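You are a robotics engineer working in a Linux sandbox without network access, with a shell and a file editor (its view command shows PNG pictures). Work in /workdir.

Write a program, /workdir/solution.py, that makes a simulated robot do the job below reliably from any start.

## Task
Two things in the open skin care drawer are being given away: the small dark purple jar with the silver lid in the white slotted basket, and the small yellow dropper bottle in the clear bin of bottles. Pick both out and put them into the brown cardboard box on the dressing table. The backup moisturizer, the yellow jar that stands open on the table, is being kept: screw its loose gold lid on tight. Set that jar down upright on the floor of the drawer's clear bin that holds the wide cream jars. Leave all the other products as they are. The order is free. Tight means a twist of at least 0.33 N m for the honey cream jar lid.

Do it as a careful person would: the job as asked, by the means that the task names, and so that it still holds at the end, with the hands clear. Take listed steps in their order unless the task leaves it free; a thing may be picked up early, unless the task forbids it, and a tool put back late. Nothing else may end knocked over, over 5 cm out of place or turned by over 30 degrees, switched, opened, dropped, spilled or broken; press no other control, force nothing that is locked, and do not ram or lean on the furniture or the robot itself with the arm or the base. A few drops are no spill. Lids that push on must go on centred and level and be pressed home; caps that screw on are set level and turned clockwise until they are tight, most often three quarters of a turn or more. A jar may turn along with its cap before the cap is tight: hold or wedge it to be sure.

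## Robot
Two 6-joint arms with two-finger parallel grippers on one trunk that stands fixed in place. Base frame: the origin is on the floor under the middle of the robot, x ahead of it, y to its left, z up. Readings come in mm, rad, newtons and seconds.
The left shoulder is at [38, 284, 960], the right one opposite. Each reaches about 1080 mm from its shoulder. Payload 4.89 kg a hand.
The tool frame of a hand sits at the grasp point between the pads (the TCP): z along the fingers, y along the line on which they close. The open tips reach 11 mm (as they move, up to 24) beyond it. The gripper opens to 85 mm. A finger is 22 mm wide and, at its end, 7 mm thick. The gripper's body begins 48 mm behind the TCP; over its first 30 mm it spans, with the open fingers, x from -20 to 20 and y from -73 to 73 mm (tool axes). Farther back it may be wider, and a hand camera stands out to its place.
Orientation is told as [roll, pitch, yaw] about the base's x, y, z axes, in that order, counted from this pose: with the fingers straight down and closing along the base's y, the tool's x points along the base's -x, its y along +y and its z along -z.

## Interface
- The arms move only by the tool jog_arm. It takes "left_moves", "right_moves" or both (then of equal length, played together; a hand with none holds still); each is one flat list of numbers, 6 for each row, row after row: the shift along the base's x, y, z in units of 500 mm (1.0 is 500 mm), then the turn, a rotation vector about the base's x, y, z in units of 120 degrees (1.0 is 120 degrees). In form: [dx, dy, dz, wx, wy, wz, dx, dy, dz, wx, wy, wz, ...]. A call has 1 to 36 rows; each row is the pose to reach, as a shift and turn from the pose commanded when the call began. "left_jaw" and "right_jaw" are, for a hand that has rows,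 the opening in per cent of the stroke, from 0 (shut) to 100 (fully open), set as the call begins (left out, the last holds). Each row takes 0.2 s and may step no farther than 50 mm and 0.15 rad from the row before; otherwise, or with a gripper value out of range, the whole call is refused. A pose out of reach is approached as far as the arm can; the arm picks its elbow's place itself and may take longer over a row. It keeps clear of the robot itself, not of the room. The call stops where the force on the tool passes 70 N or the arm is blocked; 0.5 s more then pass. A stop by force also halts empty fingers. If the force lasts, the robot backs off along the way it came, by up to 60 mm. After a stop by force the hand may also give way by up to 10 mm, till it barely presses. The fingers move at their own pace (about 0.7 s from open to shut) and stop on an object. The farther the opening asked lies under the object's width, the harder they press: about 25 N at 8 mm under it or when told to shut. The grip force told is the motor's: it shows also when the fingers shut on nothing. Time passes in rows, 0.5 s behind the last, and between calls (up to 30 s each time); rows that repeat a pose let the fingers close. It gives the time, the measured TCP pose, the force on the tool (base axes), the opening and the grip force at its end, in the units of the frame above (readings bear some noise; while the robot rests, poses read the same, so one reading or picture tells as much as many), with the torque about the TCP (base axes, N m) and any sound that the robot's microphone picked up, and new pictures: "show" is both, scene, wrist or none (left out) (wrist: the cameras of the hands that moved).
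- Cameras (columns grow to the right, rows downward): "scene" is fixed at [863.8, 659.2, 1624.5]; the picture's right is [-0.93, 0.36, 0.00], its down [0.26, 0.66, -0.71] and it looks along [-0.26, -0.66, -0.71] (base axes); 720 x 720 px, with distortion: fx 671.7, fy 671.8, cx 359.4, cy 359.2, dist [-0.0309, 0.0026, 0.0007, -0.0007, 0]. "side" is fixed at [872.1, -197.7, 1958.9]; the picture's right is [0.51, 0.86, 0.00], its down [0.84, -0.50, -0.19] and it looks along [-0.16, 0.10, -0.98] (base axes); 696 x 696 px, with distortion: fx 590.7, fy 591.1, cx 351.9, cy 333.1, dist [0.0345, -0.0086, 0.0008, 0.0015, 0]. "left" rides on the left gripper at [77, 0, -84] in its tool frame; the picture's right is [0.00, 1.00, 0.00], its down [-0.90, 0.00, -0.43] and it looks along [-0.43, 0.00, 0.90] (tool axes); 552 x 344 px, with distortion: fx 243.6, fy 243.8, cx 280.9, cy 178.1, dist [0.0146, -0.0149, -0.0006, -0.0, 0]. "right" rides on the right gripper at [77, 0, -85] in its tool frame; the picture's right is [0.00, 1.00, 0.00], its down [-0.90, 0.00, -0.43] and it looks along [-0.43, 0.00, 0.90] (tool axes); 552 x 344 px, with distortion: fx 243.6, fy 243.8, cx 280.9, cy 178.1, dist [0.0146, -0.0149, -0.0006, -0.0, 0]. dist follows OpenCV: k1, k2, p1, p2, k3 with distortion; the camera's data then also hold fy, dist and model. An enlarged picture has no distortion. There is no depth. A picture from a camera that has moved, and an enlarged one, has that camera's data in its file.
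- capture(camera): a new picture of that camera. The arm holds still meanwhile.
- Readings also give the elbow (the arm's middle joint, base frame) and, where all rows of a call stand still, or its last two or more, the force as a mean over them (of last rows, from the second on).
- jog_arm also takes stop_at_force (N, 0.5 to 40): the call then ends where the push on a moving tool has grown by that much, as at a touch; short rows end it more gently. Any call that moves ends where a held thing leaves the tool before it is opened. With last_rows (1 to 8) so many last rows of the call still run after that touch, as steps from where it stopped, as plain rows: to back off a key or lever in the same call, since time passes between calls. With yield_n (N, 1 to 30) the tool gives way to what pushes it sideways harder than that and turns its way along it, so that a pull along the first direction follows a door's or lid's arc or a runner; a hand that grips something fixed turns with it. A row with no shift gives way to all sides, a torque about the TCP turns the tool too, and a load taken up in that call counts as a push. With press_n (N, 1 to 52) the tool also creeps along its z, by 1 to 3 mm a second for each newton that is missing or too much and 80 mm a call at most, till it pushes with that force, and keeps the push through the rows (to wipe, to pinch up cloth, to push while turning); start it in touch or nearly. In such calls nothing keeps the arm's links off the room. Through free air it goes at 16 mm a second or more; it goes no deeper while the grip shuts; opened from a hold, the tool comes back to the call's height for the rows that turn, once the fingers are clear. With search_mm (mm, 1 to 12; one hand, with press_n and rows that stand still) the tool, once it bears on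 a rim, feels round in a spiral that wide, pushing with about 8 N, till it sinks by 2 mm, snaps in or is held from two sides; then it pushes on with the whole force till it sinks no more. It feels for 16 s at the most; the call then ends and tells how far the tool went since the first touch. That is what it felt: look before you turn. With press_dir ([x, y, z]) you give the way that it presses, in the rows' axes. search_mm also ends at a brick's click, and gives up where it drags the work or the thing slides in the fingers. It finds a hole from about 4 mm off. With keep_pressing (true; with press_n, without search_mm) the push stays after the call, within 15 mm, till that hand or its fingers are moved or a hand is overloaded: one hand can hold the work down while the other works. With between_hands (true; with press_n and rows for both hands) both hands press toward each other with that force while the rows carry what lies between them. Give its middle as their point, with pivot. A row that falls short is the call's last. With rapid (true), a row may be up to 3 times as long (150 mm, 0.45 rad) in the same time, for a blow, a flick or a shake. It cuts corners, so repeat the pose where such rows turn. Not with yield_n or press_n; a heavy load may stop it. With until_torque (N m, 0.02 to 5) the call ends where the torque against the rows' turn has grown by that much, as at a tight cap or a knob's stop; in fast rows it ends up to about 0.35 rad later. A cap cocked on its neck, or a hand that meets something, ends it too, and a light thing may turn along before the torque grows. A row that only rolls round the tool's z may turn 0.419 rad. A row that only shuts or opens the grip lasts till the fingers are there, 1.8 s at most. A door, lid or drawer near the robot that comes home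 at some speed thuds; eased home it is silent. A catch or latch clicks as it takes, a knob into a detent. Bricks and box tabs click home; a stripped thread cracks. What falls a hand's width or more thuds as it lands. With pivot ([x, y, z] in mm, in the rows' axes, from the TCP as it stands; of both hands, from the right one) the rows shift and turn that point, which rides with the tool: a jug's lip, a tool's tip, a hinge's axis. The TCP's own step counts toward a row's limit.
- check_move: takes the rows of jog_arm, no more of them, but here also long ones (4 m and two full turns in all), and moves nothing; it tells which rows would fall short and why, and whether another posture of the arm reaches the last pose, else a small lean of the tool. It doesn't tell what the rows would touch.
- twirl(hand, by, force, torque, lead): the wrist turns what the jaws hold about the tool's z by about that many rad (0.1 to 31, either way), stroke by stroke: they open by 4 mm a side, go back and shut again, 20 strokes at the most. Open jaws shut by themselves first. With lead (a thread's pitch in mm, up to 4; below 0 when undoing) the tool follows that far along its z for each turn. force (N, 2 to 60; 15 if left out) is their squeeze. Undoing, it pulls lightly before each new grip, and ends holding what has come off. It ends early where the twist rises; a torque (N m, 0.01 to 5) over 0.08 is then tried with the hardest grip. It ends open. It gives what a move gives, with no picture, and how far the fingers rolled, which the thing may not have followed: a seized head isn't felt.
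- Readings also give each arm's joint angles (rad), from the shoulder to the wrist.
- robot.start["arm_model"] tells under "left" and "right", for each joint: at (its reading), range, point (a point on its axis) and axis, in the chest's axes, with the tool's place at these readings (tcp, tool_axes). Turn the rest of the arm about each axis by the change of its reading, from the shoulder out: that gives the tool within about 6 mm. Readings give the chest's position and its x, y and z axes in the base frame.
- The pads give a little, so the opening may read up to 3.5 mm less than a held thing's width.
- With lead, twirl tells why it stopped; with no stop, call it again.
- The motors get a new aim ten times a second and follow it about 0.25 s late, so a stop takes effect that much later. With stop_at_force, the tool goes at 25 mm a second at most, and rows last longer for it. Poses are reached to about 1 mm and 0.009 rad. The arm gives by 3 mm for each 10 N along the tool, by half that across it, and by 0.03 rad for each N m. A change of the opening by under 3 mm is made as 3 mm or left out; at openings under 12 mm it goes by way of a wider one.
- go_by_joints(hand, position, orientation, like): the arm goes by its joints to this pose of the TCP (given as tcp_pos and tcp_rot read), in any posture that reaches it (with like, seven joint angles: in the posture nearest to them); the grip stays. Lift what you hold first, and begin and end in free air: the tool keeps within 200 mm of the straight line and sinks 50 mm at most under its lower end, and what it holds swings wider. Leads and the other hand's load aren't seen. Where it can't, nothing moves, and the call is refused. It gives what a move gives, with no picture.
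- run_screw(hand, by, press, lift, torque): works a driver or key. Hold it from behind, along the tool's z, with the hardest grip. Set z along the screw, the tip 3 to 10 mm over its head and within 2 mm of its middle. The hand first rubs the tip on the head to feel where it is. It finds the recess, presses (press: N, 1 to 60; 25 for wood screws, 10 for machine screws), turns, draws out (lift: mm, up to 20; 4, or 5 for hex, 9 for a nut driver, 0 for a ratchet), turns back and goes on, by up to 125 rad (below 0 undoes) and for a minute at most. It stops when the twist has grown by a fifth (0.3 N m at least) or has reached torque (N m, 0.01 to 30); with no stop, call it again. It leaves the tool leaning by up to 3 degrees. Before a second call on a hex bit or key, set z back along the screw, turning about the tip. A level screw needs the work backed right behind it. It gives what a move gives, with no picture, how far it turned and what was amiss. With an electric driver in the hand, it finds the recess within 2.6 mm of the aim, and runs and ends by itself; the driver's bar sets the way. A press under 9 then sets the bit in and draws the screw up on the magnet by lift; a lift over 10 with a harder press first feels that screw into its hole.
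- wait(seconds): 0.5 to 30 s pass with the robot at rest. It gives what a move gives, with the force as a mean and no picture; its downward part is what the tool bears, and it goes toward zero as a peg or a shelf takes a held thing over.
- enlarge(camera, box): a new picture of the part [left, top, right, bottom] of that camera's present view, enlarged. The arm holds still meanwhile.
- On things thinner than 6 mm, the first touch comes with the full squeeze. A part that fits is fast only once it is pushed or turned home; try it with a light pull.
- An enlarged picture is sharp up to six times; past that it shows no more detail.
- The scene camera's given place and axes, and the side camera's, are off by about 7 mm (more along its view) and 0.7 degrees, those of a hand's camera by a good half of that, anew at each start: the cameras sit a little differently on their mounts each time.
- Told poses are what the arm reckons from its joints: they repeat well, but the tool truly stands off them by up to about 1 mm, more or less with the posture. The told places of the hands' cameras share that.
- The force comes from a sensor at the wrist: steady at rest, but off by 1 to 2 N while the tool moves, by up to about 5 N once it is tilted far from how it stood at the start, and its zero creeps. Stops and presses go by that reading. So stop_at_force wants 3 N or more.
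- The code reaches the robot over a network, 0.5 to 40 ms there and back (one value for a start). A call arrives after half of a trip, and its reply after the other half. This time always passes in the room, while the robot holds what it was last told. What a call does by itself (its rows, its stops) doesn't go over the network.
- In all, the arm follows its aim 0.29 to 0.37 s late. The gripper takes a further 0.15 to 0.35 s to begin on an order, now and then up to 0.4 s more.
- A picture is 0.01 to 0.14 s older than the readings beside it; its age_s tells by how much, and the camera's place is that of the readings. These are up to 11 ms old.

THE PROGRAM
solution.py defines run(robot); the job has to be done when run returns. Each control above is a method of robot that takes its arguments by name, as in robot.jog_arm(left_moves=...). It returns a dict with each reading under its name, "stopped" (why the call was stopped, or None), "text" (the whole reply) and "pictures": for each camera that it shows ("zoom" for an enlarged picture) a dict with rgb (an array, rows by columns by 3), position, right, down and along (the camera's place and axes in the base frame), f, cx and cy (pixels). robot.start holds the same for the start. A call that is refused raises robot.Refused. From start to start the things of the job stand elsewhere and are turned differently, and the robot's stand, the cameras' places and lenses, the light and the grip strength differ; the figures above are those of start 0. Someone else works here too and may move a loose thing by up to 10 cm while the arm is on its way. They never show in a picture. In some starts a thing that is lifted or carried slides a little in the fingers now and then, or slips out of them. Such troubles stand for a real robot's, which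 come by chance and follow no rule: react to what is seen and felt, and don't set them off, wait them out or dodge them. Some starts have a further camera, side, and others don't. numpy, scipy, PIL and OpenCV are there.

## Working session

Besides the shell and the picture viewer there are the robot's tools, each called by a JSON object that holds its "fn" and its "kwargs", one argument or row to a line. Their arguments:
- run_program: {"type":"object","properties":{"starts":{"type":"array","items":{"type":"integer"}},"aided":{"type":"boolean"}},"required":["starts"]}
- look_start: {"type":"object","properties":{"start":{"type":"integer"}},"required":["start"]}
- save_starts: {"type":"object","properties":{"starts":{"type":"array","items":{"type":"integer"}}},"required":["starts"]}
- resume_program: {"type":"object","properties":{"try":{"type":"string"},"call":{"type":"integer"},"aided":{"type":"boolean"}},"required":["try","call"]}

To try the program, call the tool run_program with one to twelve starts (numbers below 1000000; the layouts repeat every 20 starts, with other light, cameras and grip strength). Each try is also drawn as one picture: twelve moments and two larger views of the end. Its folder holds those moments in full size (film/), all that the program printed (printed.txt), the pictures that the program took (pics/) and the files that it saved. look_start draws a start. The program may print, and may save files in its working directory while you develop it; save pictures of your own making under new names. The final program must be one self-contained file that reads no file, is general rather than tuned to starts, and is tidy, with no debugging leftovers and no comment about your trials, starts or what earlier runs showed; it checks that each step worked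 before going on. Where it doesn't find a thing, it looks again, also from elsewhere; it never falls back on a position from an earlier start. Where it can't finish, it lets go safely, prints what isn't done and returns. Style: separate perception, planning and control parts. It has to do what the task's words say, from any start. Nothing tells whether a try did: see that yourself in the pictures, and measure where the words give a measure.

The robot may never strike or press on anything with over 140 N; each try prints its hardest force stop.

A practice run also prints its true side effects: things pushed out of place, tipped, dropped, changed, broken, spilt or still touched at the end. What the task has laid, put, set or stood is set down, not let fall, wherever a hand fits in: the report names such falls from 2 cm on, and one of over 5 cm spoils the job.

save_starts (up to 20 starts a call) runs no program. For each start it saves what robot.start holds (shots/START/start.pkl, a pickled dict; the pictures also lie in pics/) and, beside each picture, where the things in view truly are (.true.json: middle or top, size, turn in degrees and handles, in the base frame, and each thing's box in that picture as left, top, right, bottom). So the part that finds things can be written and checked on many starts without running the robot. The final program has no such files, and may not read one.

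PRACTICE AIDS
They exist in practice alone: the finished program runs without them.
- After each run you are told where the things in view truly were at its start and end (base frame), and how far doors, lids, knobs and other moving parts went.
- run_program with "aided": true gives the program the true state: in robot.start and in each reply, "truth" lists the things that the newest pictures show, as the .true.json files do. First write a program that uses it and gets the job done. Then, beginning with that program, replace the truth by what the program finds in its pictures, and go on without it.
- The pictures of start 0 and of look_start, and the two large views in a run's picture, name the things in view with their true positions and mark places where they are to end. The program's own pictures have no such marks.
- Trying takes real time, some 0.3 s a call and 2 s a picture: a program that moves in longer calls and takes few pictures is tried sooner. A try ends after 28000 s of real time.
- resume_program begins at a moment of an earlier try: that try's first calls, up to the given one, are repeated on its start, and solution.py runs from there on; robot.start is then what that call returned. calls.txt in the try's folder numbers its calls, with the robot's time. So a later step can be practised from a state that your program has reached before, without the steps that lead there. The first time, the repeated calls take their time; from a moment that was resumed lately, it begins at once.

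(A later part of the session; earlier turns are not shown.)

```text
right -> [ 830. -180.  856.] at [830.3, -179.5, 856.3] [-0.002, -0.003, 0.15] w 85.1 gf 0.1 F [-0.2, 0.0, 0.5] T [-0.01, -0.02, 0.01] None
right -> [ 830. -180.  856.] at [830.1, -179.8, 856.5] [0.0, 0.004, -1.447] w 85.1 gf 0.0 F [-0.4, 0.3, 0.3] T [-0.05, -0.07, 0.0] None

start 27: the program ran to its end; ended at 62 s after 40 calls; force stops 0; side effects: none; picture: runs/010_start27/film.png
truly, at the start (base frame, mm): retinol cream jar middle [657.0, 179.0, 779.0], turned 0.0 degrees; give-away box middle [756.0, -476.0, 805.0], turned 93.0 degrees; glow oil bottle middle [717.0, 338.0, 757.0], turned -90.0 degrees; honey cream jar middle [753.0, 72.0, 780.0], turned -167.0 degrees; cream bin top [518.0, 335.0, 734.0], turned -90.0 degrees; rose lotion bottle cap middle [569.0, 246.0, 807.0], turned -90.0 degrees; neck cream jar lid middle [477.0, 260.0, 790.0], turned -90.0 degrees; renewing serum bottle dropper middle [622.0, 247.0, 786.0], turned -90.0 degrees; vitamin serum bottle cap middle [621.0, 283.0, 802.0], turned -90.0 degrees; essence bottle cap middle [665.0, 251.0, 809.0], turned -90.0 degrees; lip scrub jar lid middle [592.0, 197.0, 775.0], turned 111.0 degrees; retinol cream jar lid middle [657.0, 179.0, 794.0], turned 0.0 degrees; day lotion bottle cap middle [681.0, 342.0, 813.0], turned -90.0 degrees; neck cream jar middle [477.0, 260.0, 764.0], turned -90.0 degrees; rose lotion bottle middle [569.0, 246.0, 768.0], turned -90.0 degrees; peptide serum bottle dropper middle [668.0, 295.0, 783.0], turned -90.0 degrees
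truly, at the end (base frame, mm): retinol cream jar middle [657.0, 179.0, 779.0], turned 0.0 degrees; give-away box middle [756.0, -476.0, 805.0], turned 93.0 degrees; glow oil bottle middle [717.0, 338.0, 757.0], turned -90.0 degrees; honey cream jar middle [753.0, 72.0, 780.0], turned -167.0 degrees; cream bin top [518.0, 335.0, 734.0], turned -90.0 degrees; honey cream jar lid middle [780.0, -130.0, 766.0], turned -90.0 degrees; sleep cream jar lid middle [960.0, -55.0, 797.0], turned -132.0 degrees; aloe cream jar lid middle [960.0, -220.0, 803.0], turned -15.0 degrees; shea butter jar lid middle [978.0, -161.0, 795.0], turned -16.0 degrees; sleep cream jar middle [960.0, -55.0, 781.0], turned -132.0 degrees; aloe cream jar middle [960.0, -220.0, 782.0], turned -15.0 degrees; shea butter jar middle [978.0, -161.0, 779.0], turned -16.0 degrees; day cream jar lid middle [935.0, 25.0, 798.0], turned -40.0 degrees; day cream jar middle [935.0, 25.0, 781.0], turned -40.0 degrees; eye patches carton middle [1018.0, -97.0, 819.0], turned -53.0 degrees; expired clay mask jar lid middle [940.0, -310.0, 798.0], turned -90.0 degrees
truly, parts that move: skin care drawer slides from 0 (shut) to 445 (open) mm: 445 at the start, 445 to 445 on the way, 445 at the end
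8. 295. 990.] at [597.8, 295.1, 990.1] [-0.002, 0.297, 0.0] w 85.2 gf 0.1 F [0.4, 0.4, 0.2] T [-0.02, 0.06, 0.03] None
left -> [588. 335. 980.] at [588.2, 334.4, 979.7] [0.0, -0.005, 1.501] w 85.2 gf 0.0 F [0.0, -0.4, 0.2] T [0.06, 0.0, 0.01] None
left -> [548. 295. 960.] at [547.7, 295.3, 960.3] [0.0, 0.007, 2.698] w 85.2 gf 0.0 F [-0.1, 0.1, 0.2] T [0.0, 0.01, 0.01] None
left -> [588. 255. 980.] at [555.2, 289.9, 963.6] [0.007, 0.002, 3.07] w 85.2 gf 0.0 F [-0.1, 0.3, 0.2] T [-0.03, -0.01, -0.01] None
left -> [657. 179. 900.] at [555.9, 290.8, 963.7] [0.007, 0.002, 3.07] w 85.2 gf 0.1 F [-0.3, -0.1, -0.1] T [0.01, -0.04, 0.0] None
left -> [657. 179. 900.] at [656.5, 178.8, 899.1] [0.004, 0.002, 0.004] w 85.2 gf 0.0 F [-0.2, 0.0, 0.5] T [0.01, -0.03, 0.0] None
left -> [717. 338. 920.] at [717.4, 337.7, 920.4] [-0.002, 0.004, 1.564] w 85.2 gf 0.0 F [-0.2, -0.6, 0.1] T [0.09, -0.04, 0.01] None
left -> [757. 338. 920.] at [757.4, 338.3, 920.0] [0.002, -0.005, 0.007] w 85.2 gf 0.0 F [-0.1, -0.1, 0.7] T [0.01, 0.0, 0.0] None
left -> [468. 355. 920.] at [467.6, 354.9, 920.4] [0.0, -0.002, 2.798] w 85.2 gf 0.0 F [0.2, 0.1, 0.1] T [0.0, 0.05, 0.0] None
left -> [ 500  400 1100] at [500.0, 400.1, 1099.9] [-0.007, 0.002, 0.997] w 85.2 gf 0.0 F [-0.6, 0.0, -0.2] T [-0.02, -0.09, -0.01] None
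right -> [ 640 -400 1100] at [641.0, -399.8, 1100.0] [0.003, 0.249, 0.002] w 85.2 gf 0.0 F [0.2, -1.2, 0.8] T [0.15, -0.01, -0.05] None
right -> [ 640  -80 1100] at [639.4, -79.7, 1100.3] [0.0, 0.25, 0.002] w 85.2 gf 0.1 F [-0.1, 0.0, -0.2] T [-0.01, 0.0, 0.0] None
right -> [ 760 -120 1000] at [759.6, -120.4, 1000.0] [-0.004, 0.001, 1.496] w 85.2 gf 0.1 F [0.2, 0.0, 0.3] T [0.0, 0.03, 0.0] None
right -> [ 760 -250  980] at [760.3, -249.8, 979.4] [0.002, 0.003, -1.496] w 85.2 gf 0.0 F [0.3, -0.1, 0.0] T [0.01, 0.04, 0.0] None
right -> [ 740 -150  960] at [740.3, -149.7, 960.5] [-0.003, -0.203, 0.0] w 85.2 gf 0.1 F [0.1, -0.3, -0.1] T [0.05, 0.01, 0.01] None
right -> [753.  72. 870.] at [752.3, 71.7, 869.1] [0.002, -0.004, 0.461] w 85.2 gf 0.1 F [-0.1, -0.4, 0.4] T [0.06, -0.03, 0.01] None
right -> [753.  72. 870.] at [753.6, 71.6, 870.9] [0.002, 0.002, -1.13] w 85.2 gf 0.0 F [-0.2, -0.1, 0.3] T [0.01, -0.03, 0.01] None
right -> [ 780. -130.  856.] at [780.5, -129.6, 856.2] [-0.004, 0.003, 0.232] w 85.2 gf 0.1 F [0.0, -0.1, 0.1] T [0.02, 0.0, 0.0] None
right -> [ 780. -130.  856.] at [780.1, -130.3, 855.6] [0.002, 0.0, -1.365] w 85.2 gf 0.1 F [0.7, 0.0, 0.3] T [0.0, 0.1, 0.01] None

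start 28: the program ran to its end; ended at 58 s after 40 calls; force stops 0; side effects: none; picture: runs/010_start28/film.png
truly, at the start (base frame, mm): retinol cream jar middle [707.0, 229.0, 779.0], turned 0.0 degrees; give-away box middle [769.0, -339.0, 805.0], turned -81.0 degrees; glow oil bottle middle [767.0, 388.0, 757.0], turned -90.0 degrees; honey cream jar middle [731.0, 8.0, 780.0], turned -106.0 degrees; cream bin top [568.0, 385.0, 734.0], turned -90.0 degrees; rose lotion bottle cap middle [619.0, 296.0, 807.0], turned -90.0 degrees; vitamin serum bottle cap middle [671.0, 333.0, 802.0], turned -90.0 degrees; day lotion bottle cap middle [731.0, 392.0, 813.0], turned -90.0 degrees; renewing serum bottle dropper middle [672.0, 298.0, 786.0], turned -90.0 degrees; cream spatula middle [600.0, 406.0, 780.0], turned -62.0 degrees; essence bottle cap middle [715.0, 301.0, 809.0], turned -90.0 degrees; neck cream jar lid middle [527.0, 310.0, 790.0], turned -90.0 degrees; peptide serum bottle dropper middle [718.0, 345.0, 783.0], turned -90.0 degrees; plumping cream jar lid middle [600.0, 406.0, 771.0], turned -90.0 degrees; barrier cream jar lid middle [596.0, 465.0, 776.0], turned -90.0 degrees; rose lotion bottle middle [619.0, 296.0, 768.0], turned -90.0 degrees
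truly, at the end (base frame, mm): give-away box middle [769.0, -339.0, 805.0], turned -81.0 degrees; glow oil bottle middle [767.0, 388.0, 757.0], turned -90.0 degrees; honey cream jar middle [725.0, -44.0, 780.0], turned -107.0 degrees; cream bin top [568.0, 385.0, 734.0], turned -90.0 degrees; honey cream jar lid middle [830.0, -80.0, 766.0], turned -90.0 degrees; sleep cream jar lid middle [1010.0, -5.0, 797.0], turned -132.0 degrees; aloe cream jar lid middle [1010.0, -170.0, 803.0], turned -15.0 degrees; shea butter jar lid middle [1028.0, -111.0, 795.0], turned -16.0 degrees; sleep cream jar middle [1010.0, -5.0, 781.0], turned -132.0 degrees; aloe cream jar middle [1010.0, -170.0, 782.0], turned -15.0 degrees; shea butter jar middle [1028.0, -111.0, 779.0], turned -16.0 degrees; day cream jar lid middle [985.0, 75.0, 798.0], turned -40.0 degrees; day cream jar middle [985.0, 75.0, 781.0], turned -40.0 degrees; eye patches carton middle [1068.0, -46.0, 819.0], turned -53.0 degrees; expired clay mask jar lid middle [990.0, -260.0, 798.0], turned -90.0 degrees; expired clay mask jar middle [990.0, -260.0, 781.0], turned -90.0 degrees
truly, parts that move: skin care drawer slides from 0 (shut) to 445 (open) mm: 445 at the start, 445 to 445 on the way, 445 at the end
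at [648.2, 345.1, 990.2] [0.003, 0.3, 0.0] w 85.1 gf 0.1 F [0.2, -0.1, -0.4] T [0.01, 0.04, 0.01] None
left -> [638. 385. 980.] at [637.7, 385.0, 980.2] [-0.002, -0.005, 1.501] w 85.1 gf 0.1 F [0.0, -0.2, 0.0] T [0.02, -0.02, 0.0] None
left -> [598. 345. 960.] at [598.5, 345.0, 960.1] [0.0, 0.005, 2.702] w 85.1 gf 0.0 F [0.0, 1.0, -0.5] T [-0.15, 0.01, 0.0] None
left -> [638. 305. 980.] at [607.3, 336.7, 964.2] [0.0, 0.004, -3.127] w 85.1 gf 0.0 F [-0.1, 0.3, -0.5] T [-0.05, -0.01, -0.01] None
left -> [707. 229. 900.] at [607.2, 336.7, 964.2] [0.0, 0.004, -3.13] w 85.1 gf 0.1 F [-0.2, 0.3, -0.3] T [-0.04, -0.04, -0.01] None
left -> [707. 229. 900.] at [607.7, 338.4, 963.9] [0.012, 0.005, -3.121] w 85.1 gf 0.1 F [0.1, 0.1, 0.3] T [-0.01, 0.02, 0.01] None
left -> [767. 388. 920.] at [766.7, 387.3, 919.6] [-0.005, -0.005, 1.569] w 85.1 gf 0.1 F [0.0, 0.3, 0.0] T [-0.06, 0.0, 0.0] None
left -> [807. 388. 920.] at [807.3, 388.6, 920.4] [-0.002, 0.002, 0.002] w 85.1 gf 0.1 F [-0.5, 0.1, -0.7] T [-0.04, -0.06, 0.0] None
left -> [518. 405. 920.] at [518.0, 404.7, 919.9] [0.005, 0.002, 2.798] w 85.1 gf 0.0 F [0.3, 0.4, 0.0] T [-0.04, 0.03, -0.01] None
left -> [ 500  400 1100] at [500.4, 399.8, 1100.3] [0.0, 0.003, 0.997] w 85.1 gf 0.0 F [0.2, 0.3, -0.4] T [-0.06, 0.01, 0.0] None
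right -> [ 640 -400 1100] at [639.9, -399.8, 1099.7] [0.0, 0.246, 0.002] w 85.1 gf 0.0 F [0.9, 0.6, 0.0] T [-0.07, 0.17, 0.03] None
right -> [ 640  -80 1100] at [639.7, -80.4, 1100.8] [0.002, 0.251, -0.007] w 85.1 gf 0.1 F [0.0, 0.4, -0.1] T [-0.04, 0.06, 0.02] None
right -> [ 760 -120 1000] at [760.8, -119.6, 999.6] [0.0, 0.002, 1.498] w 85.1 gf 0.1 F [0.2, -0.1, -0.5] T [-0.01, 0.05, -0.02] None
right -> [ 760 -250  980] at [759.8, -250.3, 980.1] [-0.002, 0.005, -1.49] w 85.1 gf 0.0 F [0.6, 0.1, -0.4] T [-0.02, 0.12, 0.0] None
right -> [ 740 -150  960] at [740.1, -150.5, 960.1] [-0.002, -0.201, -0.007] w 85.1 gf 0.0 F [-0.5, -1.1, -0.8] T [0.14, -0.09, 0.02] None
right -> [731.   8. 870.] at [730.4, 8.7, 869.9] [0.004, -0.003, 0.417] w 85.1 gf 0.1 F [0.3, -0.6, -0.7] T [0.09, 0.07, 0.01] None
right -> [731.   8. 870.] at [731.5, 7.8, 870.2] [0.002, 0.002, -1.178] w 85.1 gf 0.1 F [0.4, -0.3, -0.4] T [0.03, 0.08, -0.02] None
right -> [830. -80. 856.] at [830.0, -79.6, 856.0] [-0.002, -0.002, 0.263] w 85.1 gf 0.1 F [0.2, 0.1, -0.3] T [0.0, 0.06, -0.04] None
right -> [830. -80. 856.] at [829.7, -79.4, 855.8] [-0.002, -0.003, -1.333] w 85.1 gf 0.1 F [-0.1, -0.2, -0.1] T [0.03, 0.04, 0.0] None

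start 29: the program ran to its end; ended at 62 s after 40 calls; force stops 0; side effects: none; picture: runs/010_start29/film.png
truly, at the start (base frame, mm): retinol cream jar middle [757.0, 179.0, 779.0], turned 0.0 degrees; give-away box middle [836.0, -410.0, 805.0], turned -39.0 degrees; glow oil bottle middle [817.0, 338.0, 757.0], turned -90.0 degrees; honey cream jar middle [851.0, 56.0, 780.0], turned 147.0 degrees; cream bin top [618.0, 335.0, 734.0], turned -90.0 degrees; cream spatula middle [650.0, 356.0, 780.0], turned -62.0 degrees; barrier cream jar lid middle [646.0, 415.0, 776.0], turned -90.0 degrees; rose lotion bottle cap middle [669.0, 246.0, 807.0], turned -90.0 degrees; plumping cream jar lid middle [650.0, 356.0, 771.0], turned -90.0 degrees; neck cream jar lid middle [577.0, 260.0, 790.0], turned -90.0 degrees; vitamin serum bottle cap middle [721.0, 283.0, 802.0], turned -90.0 degrees; day lotion bottle cap middle [781.0, 342.0, 813.0], turned -90.0 degrees; renewing serum bottle dropper middle [722.0, 247.0, 786.0], turned -90.0 degrees; barrier cream jar middle [646.0, 415.0, 757.0], turned -90.0 degrees; plumping cream jar middle [650.0, 356.0, 755.0], turned -90.0 degrees; peptide serum bottle dropper middle [768.0, 295.0, 783.0], turned -90.0 degrees
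truly, at the end (base frame, mm): retinol cream jar middle [757.0, 179.0, 779.0], turned 0.0 degrees; give-away box middle [836.0, -410.0, 805.0], turned -39.0 degrees; glow oil bottle middle [817.0, 338.0, 757.0], turned -90.0 degrees; honey cream jar middle [851.0, 56.0, 780.0], turned 147.0 degrees; cream bin top [618.0, 335.0, 734.0], turned -90.0 degrees; honey cream jar lid middle [880.0, -130.0, 766.0], turned -90.0 degrees; sleep cream jar lid middle [1060.0, -55.0, 797.0], turned -132.0 degrees; aloe cream jar lid middle [1060.0, -220.0, 803.0], turned -15.0 degrees; shea butter jar lid middle [1078.0, -161.0, 795.0], turned -16.0 degrees; sleep cream jar middle [1060.0, -55.0, 781.0], turned -132.0 degrees; aloe cream jar middle [1060.0, -220.0, 782.0], turned -15.0 degrees; shea butter jar middle [1078.0, -161.0, 779.0], turned -16.0 degrees; day cream jar lid middle [1035.0, 25.0, 798.0], turned -40.0 degrees; day cream jar middle [1035.0, 25.0, 781.0], turned -40.0 degrees; eye patches carton middle [1118.0, -97.0, 819.0], turned -53.0 degrees; expired clay mask jar lid middle [1040.0, -310.0, 798.0], turned -90.0 degrees
truly, parts that move: skin care drawer slides from 0 (shut) to 445 (open) mm: 445 at the start, 445 to 445 on the way, 445 at the end
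.8, 295.3, 989.6] [-0.004, 0.305, -0.002] w 85.1 gf 0.1 F [0.2, 0.4, -0.2] T [-0.05, 0.05, 0.04] None
left -> [688. 335. 980.] at [687.9, 334.7, 980.1] [0.0, 0.0, 1.503] w 85.1 gf 0.1 F [0.3, -0.4, -0.1] T [0.07, 0.06, 0.0] None
left -> [648. 295. 960.] at [648.2, 295.1, 960.5] [-0.002, -0.002, 2.696] w 85.1 gf 0.0 F [0.8, 0.6, 0.4] T [-0.09, 0.14, 0.0] None
left -> [688. 255. 980.] at [655.3, 289.6, 963.4] [0.007, -0.005, 3.068] w 85.1 gf 0.1 F [0.5, -0.5, -0.2] T [0.07, 0.06, 0.01] None
left -> [757. 179. 900.] at [655.3, 289.6, 963.5] [0.007, -0.005, 3.068] w 85.1 gf 0.1 F [0.4, -0.5, -0.2] T [0.06, 0.06, 0.02] None
left -> [757. 179. 900.] at [757.7, 179.5, 899.5] [0.004, 0.009, 0.0] w 85.1 gf 0.0 F [0.8, 0.6, 0.1] T [-0.1, 0.14, 0.02] None
left -> [817. 338. 920.] at [816.9, 337.7, 920.4] [0.002, -0.003, 1.574] w 85.1 gf 0.0 F [0.5, -0.2, 0.6] T [0.02, 0.07, 0.02] None
left -> [857. 338. 920.] at [857.0, 337.6, 920.1] [0.0, 0.0, -0.004] w 85.1 gf 0.1 F [0.8, 0.0, 0.0] T [0.0, 0.11, 0.01] None
left -> [568. 355. 920.] at [567.7, 355.4, 920.2] [-0.007, 0.002, 2.801] w 85.1 gf 0.1 F [1.1, -0.2, -0.3] T [0.04, 0.14, -0.01] None
left -> [ 500  400 1100] at [500.3, 400.5, 1099.7] [0.005, -0.003, 1.002] w 85.1 gf 0.0 F [0.7, 0.1, -0.7] T [-0.01, 0.09, 0.01] None
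right -> [ 640 -400 1100] at [640.9, -400.4, 1099.8] [0.002, 0.249, 0.002] w 85.1 gf 0.0 F [0.0, 0.0, -0.1] T [0.01, 0.01, 0.0] None
right -> [ 640  -80 1100] at [639.8, -79.8, 1100.7] [0.0, 0.249, 0.0] w 85.1 gf 0.0 F [0.2, -0.6, 0.3] T [0.1, 0.02, -0.02] None
right -> [ 760 -120 1000] at [759.5, -120.4, 1000.0] [-0.005, 0.007, 1.501] w 85.1 gf 0.0 F [-0.5, 0.2, 0.1] T [-0.04, -0.09, 0.01] None
right -> [ 760 -250  980] at [760.4, -249.5, 979.7] [0.002, 0.0, -1.501] w 85.1 gf 0.1 F [-0.2, -0.1, 0.0] T [0.03, -0.03, -0.01] None
right -> [ 740 -150  960] at [739.6, -149.8, 959.9] [0.0, -0.202, -0.004] w 85.1 gf 0.0 F [-0.6, 0.1, -0.1] T [-0.01, -0.12, 0.0] None
right -> [814.   33.7 870. ] at [814.1, 33.6, 870.5] [0.0, -0.004, 0.396] w 85.1 gf 0.0 F [-0.2, -0.4, -0.3] T [0.08, -0.05, 0.01] None
right -> [814.   33.7 870. ] at [814.0, 33.5, 870.0] [0.0, -0.002, -1.208] w 85.1 gf 0.0 F [-0.4, 0.0, -0.1] T [0.02, -0.07, -0.02] None
right -> [ 880. -130.  856.] at [880.0, -130.0, 855.9] [0.003, 0.002, 0.185] w 85.1 gf 0.1 F [-0.2, 0.1, 0.0] T [-0.01, -0.05, 0.0] None
right -> [ 880. -130.  856.] at [880.0, -129.7, 855.8] [-0.002, 0.0, -1.409] w 85.1 gf 0.1 F [-0.1, -0.3, -0.4] T [0.04, -0.03, -0.01] None
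```

```bash
cd /workdir; ls; ls dev runs shots | head -80; cat dev/base.py; cat dev/cam.py; cat dev/sheet.py
```

```text
dev
pics
runs
shots
solution.py
start0
dev:
a.png
all_scene0.png
all_scene1.png
all_side0.png
all_side1.png
b.png
base.py
cam.py
sheet.py

runs:
002_start0
003_start0
004_start0
005_start10
006_start10
007_start10
008_start10
009_start10
010_start20
010_start21
010_start22
010_start23
010_start24
010_start25
010_start26
010_start27
010_start28
010_start29

shots:
0
1
10
11
12
13
14
15
16
17
18
19
2
3
4
5
6
7
8
9
import numpy as np, pickle, os, sys
from scipy.spatial.transform import Rotation as Rot
R0=np.diag([-1.,1,-1])
def rot(roll=0,pitch=0,yaw=0): return Rot.from_euler('xyz',[roll,pitch,yaw]).as_matrix()@R0
class Bot:
    def __init__(s,robot):
        s.r=robot; s.last=robot.start; s.log=[]
    def upd(s,rep):
        s.last={**s.last,**rep}; return rep
    def pose(s,h): return np.array(s.last[h+'_tcp_pos']),rot(*s.last[h+'_tcp_rot'])
    def rows(s,h,p,R,step=45,ang=0.14):
        p0,Ra=s.pose(h); d=np.array(p,float)-p0; w=Rot.from_matrix(R@Ra.T).as_rotvec()
        n=int(max(1,np.ceil(np.linalg.norm(d)/step),np.ceil(np.linalg.norm(w)/ang)))
        return [np.r_[d*k/n/500,w*k/n/np.radians(120)] for k in range(1,n+1)]
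    def move(s,h,p,R=None,jaw=None,step=45,ang=0.14,hold=0,**kw):
        if R is None: R=s.pose(h)[1]
        while True:
            rows=s.rows(h,p,R,step,ang); rows+= [rows[-1]]*hold
            a={h+'_moves':[float(x) for r in rows[:36] for x in r]}
            if jaw is not None: a[h+'_jaw']=float(jaw)
            rep=s.upd(s.r.jog_arm(**a,**kw))
            if len(rows)<=36 or rep['stopped']: break
        print(h,'->',np.round(p,1),'at',rep[h+'_tcp_pos'],rep[h+'_tcp_rot'],'w',rep[h+'_width'],'gf',rep[h+'_grasp_force'],'F',rep[h+'_wrist_force'],'T',rep[h+'_wrist_torque'],rep['stopped'])
        return rep
    def pic(s,cam,box=None):
        rep=s.r.capture(camera=cam) if box is None else s.r.enlarge(camera=cam,box=box)
        return rep
    def jaw(s,h,w,n=1,**kw):
        rep=s.upd(s.r.jog_arm(**{h+'_moves':[0.]*6*n,h+'_jaw':float(np.clip(w/85*100,0,100))},**kw))
        print(h,'jaw',w,'t',rep['time'],'at',rep[h+'_tcp_pos'],'w',rep[h+'_width'],'gf',rep[h+'_grasp_force'],'F',rep[h+'_wrist_force'],'T',rep[h+'_wrist_torque'],rep['stopped'])
        return rep
    def truth(s,cam,*names):
        r=s.r.capture(camera=cam); T={t['name']:t for t in r.get('truth',[])}
        for n in names: print('   TRUTH',n,{k:v for k,v in T.get(n,{}).items() if k not in('name','box')})
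        return T
def tip(w):
    return 11+57.15*(np.sqrt(1-((w/2-4.6)/57.15)**2)-0.746)*13/14.3
J,L='honey cream jar','honey cream jar lid'
def turn(b,h,a,per=0.2,hold=0,**kw):
    n=int(np.ceil(abs(a)/per))
    rows=[x for k in list(range(1,n+1))+[n]*hold for x in (0,0,0,0,0,a*k/n/np.radians(120))]
    rep=b.upd(b.r.jog_arm(**{h+'_moves':rows},**kw))
    print('turn',a,kw,'t',rep['time'],rep[h+'_tcp_pos'],rep[h+'_tcp_rot'],'w',rep[h+'_width'],'F',rep[h+'_wrist_force'],'T',rep[h+'_wrist_torque'],rep['stopped'],[l for l in rep['text'].split('\n') if not l.startswith(('left','right','chest','time'))])
    return rep
def jl(b,cam):
    r=b.r.capture(camera=cam); T={t['name']:t for t in r.get('truth',[])}
    print('     ',[(T[n]['centre'],T[n]['yaw'],T[n]['tilt']) for n in (J,L) if n in T], (T[L]['yaw']-T[J]['yaw'])%360 if J in T and L in T else '')
    return T
import numpy as np, json, cv2
from PIL import Image
def load(f):
    f=f[:-4] if f.endswith('.png') else f
    p=json.load(open(f+'.json')); p={k:(np.array(v) if isinstance(v,list) else v) for k,v in p.items()}
    p['rgb']=np.array(Image.open(f+'.png').convert('RGB')); return p
def proj(p,X):
    d=np.asarray(X,float)-p['position']; z=d@p['along']; x=d@p['right']/z; y=d@p['down']/z
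    if 'dist' in p:
        k1,k2,p1,p2,k3=p['dist']; r2=x*x+y*y; g=1+k1*r2+k2*r2*r2+k3*r2**3
        x,y=x*g+2*p1*x*y+p2*(r2+2*x*x),y*g+p1*(r2+2*y*y)+2*p2*x*y
    return np.stack([p['f']*x+p['cx'],p.get('fy',p['f'])*y+p['cy']],-1)
def ray(p,uv):
    uv=np.asarray(uv,float).reshape(-1,1,2)
    K=np.array([[p['f'],0,p['cx']],[0,p.get('fy',p['f']),p['cy']],[0,0,1]])
    n=cv2.undistortPoints(uv,K,np.asarray(p.get('dist',np.zeros(5)),float)).reshape(-1,2)
    return n[:,:1]*p['right']+n[:,1:]*p['down']+p['along']
def onz(p,uv,z):
    r=ray(p,uv); return p['position']+r*((z-p['position'][2])/r[:,2])[:,None]
def tri(obs):
    A=np.zeros((3,3));b=np.zeros(3)
    for p,uv in obs:
        r=ray(p,uv)[0]; r/=np.linalg.norm(r); M=np.eye(3)-np.outer(r,r); A+=M; b+=M@p['position']
    return np.linalg.solve(A,b)
def ortho(p,x0,x1,y0,y1,z,res=1):
    xs=np.arange(x0,x1,res); ys=np.arange(y0,y1,res); X,Y=np.meshgrid(xs,ys,indexing='ij')
    uv=proj(p,np.stack([X,Y,np.full(X.shape,z)],-1)).astype(np.float32)
    return cv2.remap(p['rgb'],uv[...,0],uv[...,1],cv2.INTER_LINEAR)
import sys
from PIL import Image, ImageDraw
def sheet(files,out,cols=3,w=640):
    ims=[Image.open(f).convert('RGB') for f in files]
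    ims=[im.resize((w,int(im.height*w/im.width)),Image.LANCZOS) for im in ims]
    rows=[ims[i:i+cols] for i in range(0,len(ims),cols)]
    H=sum(max(i.height for i in r) for r in rows)
    W=Image.new('RGB',(w*cols,H)); y=0;k=0
    for r in rows:
        for j,im in enumerate(r):
            W.paste(im,(j*w,y)); ImageDraw.Draw(W).text((j*w+4,y+4),files[k][-32:],fill=(255,0,0)); k+=1
        y+=max(i.height for i in r)
    W.save(out)
if __name__=='__main__':
    sheet(sys.argv[4:],sys.argv[1],int(sys.argv[2]),int(sys.argv[3]))
```

```bash
cd /workdir; sed -n '/^def run/,$p' solution.py; ls runs/010_start20 runs/010_start20/pics | head -80
```

```text
def run(robot):
    b=Bot(robot)
    T={t['name']:t for t in robot.start['truth']}
    o=np.array(T['cream bin']['top']);o[2]=0
    D={}
    def look(tag,h,p,R,zoom=None):
        b.move(h,p,R,hold=2)
        r=robot.capture(camera=h) if zoom is None else robot.enlarge(camera=h,box=zoom)
        for t in r.get('truth',[]): T[t['name']]=t
        D[tag]=dict(r['pictures'][h if zoom is None else 'zoom'],tcp=b.pose(h))
    b.move('right',[520,-350,1100],rot(0,0,0))
    look('L0','left',[600,300,1100],rot(0,.25,0))
    c=o+[70,-40,0]
    look('L1','left',c+[10,0,990],rot(0,.3,0))
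    look('L2','left',c+[0,40,980],rot(0,0,1.5))
    look('L3','left',c+[-40,0,960],rot(0,0,2.7))
    look('L4','left',c+[0,-40,980],rot(0,0,-1.5))
    r=o+[139,-156,0]; y=o+[199,3,0]; Z=[170,60,390,200]
    look('P1','left',r+[0,0,900],rot(0,0,-1.57),Z)
    look('P2','left',r+[0,0,900],rot(0,0,0),Z)
    look('Y1','left',y+[0,0,920],rot(0,0,1.57),Z)
    look('Y2','left',y+[40,0,920],rot(0,0,0.0),Z)
    look('B1','left',o+[-50,20,920],rot(0,0,2.8))
    b.move('left',[500,400,1100],rot(0,0,1))
    look('R0','right',[640,-400,1100],rot(0,.25,0))
    look('R1','right',[640,-80,1100],rot(0,.25,0))
    look('R2','right',[760,-120,1000],rot(0,0,1.5))
    look('R3','right',[760,-250,980],rot(0,0,-1.5))
    look('R4','right',[740,-150,960],rot(0,-.2,0))
    for n,t in ((J,'J'),(L,'D')):
        if n not in T: continue
        c=np.array(T[n]['centre']); d=c[:2]-[60,-420]; ex=max(0,np.linalg.norm(d)-880); a=np.arctan2(d[1],d[0])-0.15
        c[:2]-=d/np.linalg.norm(d)*ex
        look(t+'1','right',[c[0],c[1],c[2]+90],rot(0,0,a))
        look(t+'2','right',[c[0],c[1],c[2]+90],rot(0,0,a-1.6))
    pickle.dump((D,T),open('data.pkl','wb'))
runs/010_start20:
calls.txt
data.pkl
film
film.png
pics
printed.txt
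solution.py

runs/010_start20/pics:
000_left.json
000_left.png
000_right.json
000_right.png
000_scene.json
000_scene.png
000_side.json
000_side.png
003_left.json
003_left.png
005_left.json
005_left.png
008_left.json
008_left.png
010_left.json
010_left.png
012_left.json
012_left.png
014_zoom.json
014_zoom.png
017_zoom.json
017_zoom.png
019_zoom.json
019_zoom.png
022_zoom.json
022_zoom.png
025_left.json
025_left.png
028_right.json
028_right.png
031_right.json
031_right.png
033_right.json
033_right.png
036_right.json
036_right.png
038_right.json
038_right.png
041_right.json
041_right.png
043_right.json
043_right.png
046_right.json
046_right.png
048_right.json
048_right.png
```

```bash
cd /workdir; python3 dev/sheet.py dev/a.png 3 600 runs/010_start20/pics/0{03,05,08,10,12,14,17,19,22,25}_*.png runs/010_start20/pics/000_scene.png runs/010_start20/pics/000_side.png;  python3 dev/sheet.py dev/b.png 3 600 runs/010_start20/pics/0{28,31,33,36,38,41,43,46,48}_*.png
```

```text
(no output)
```

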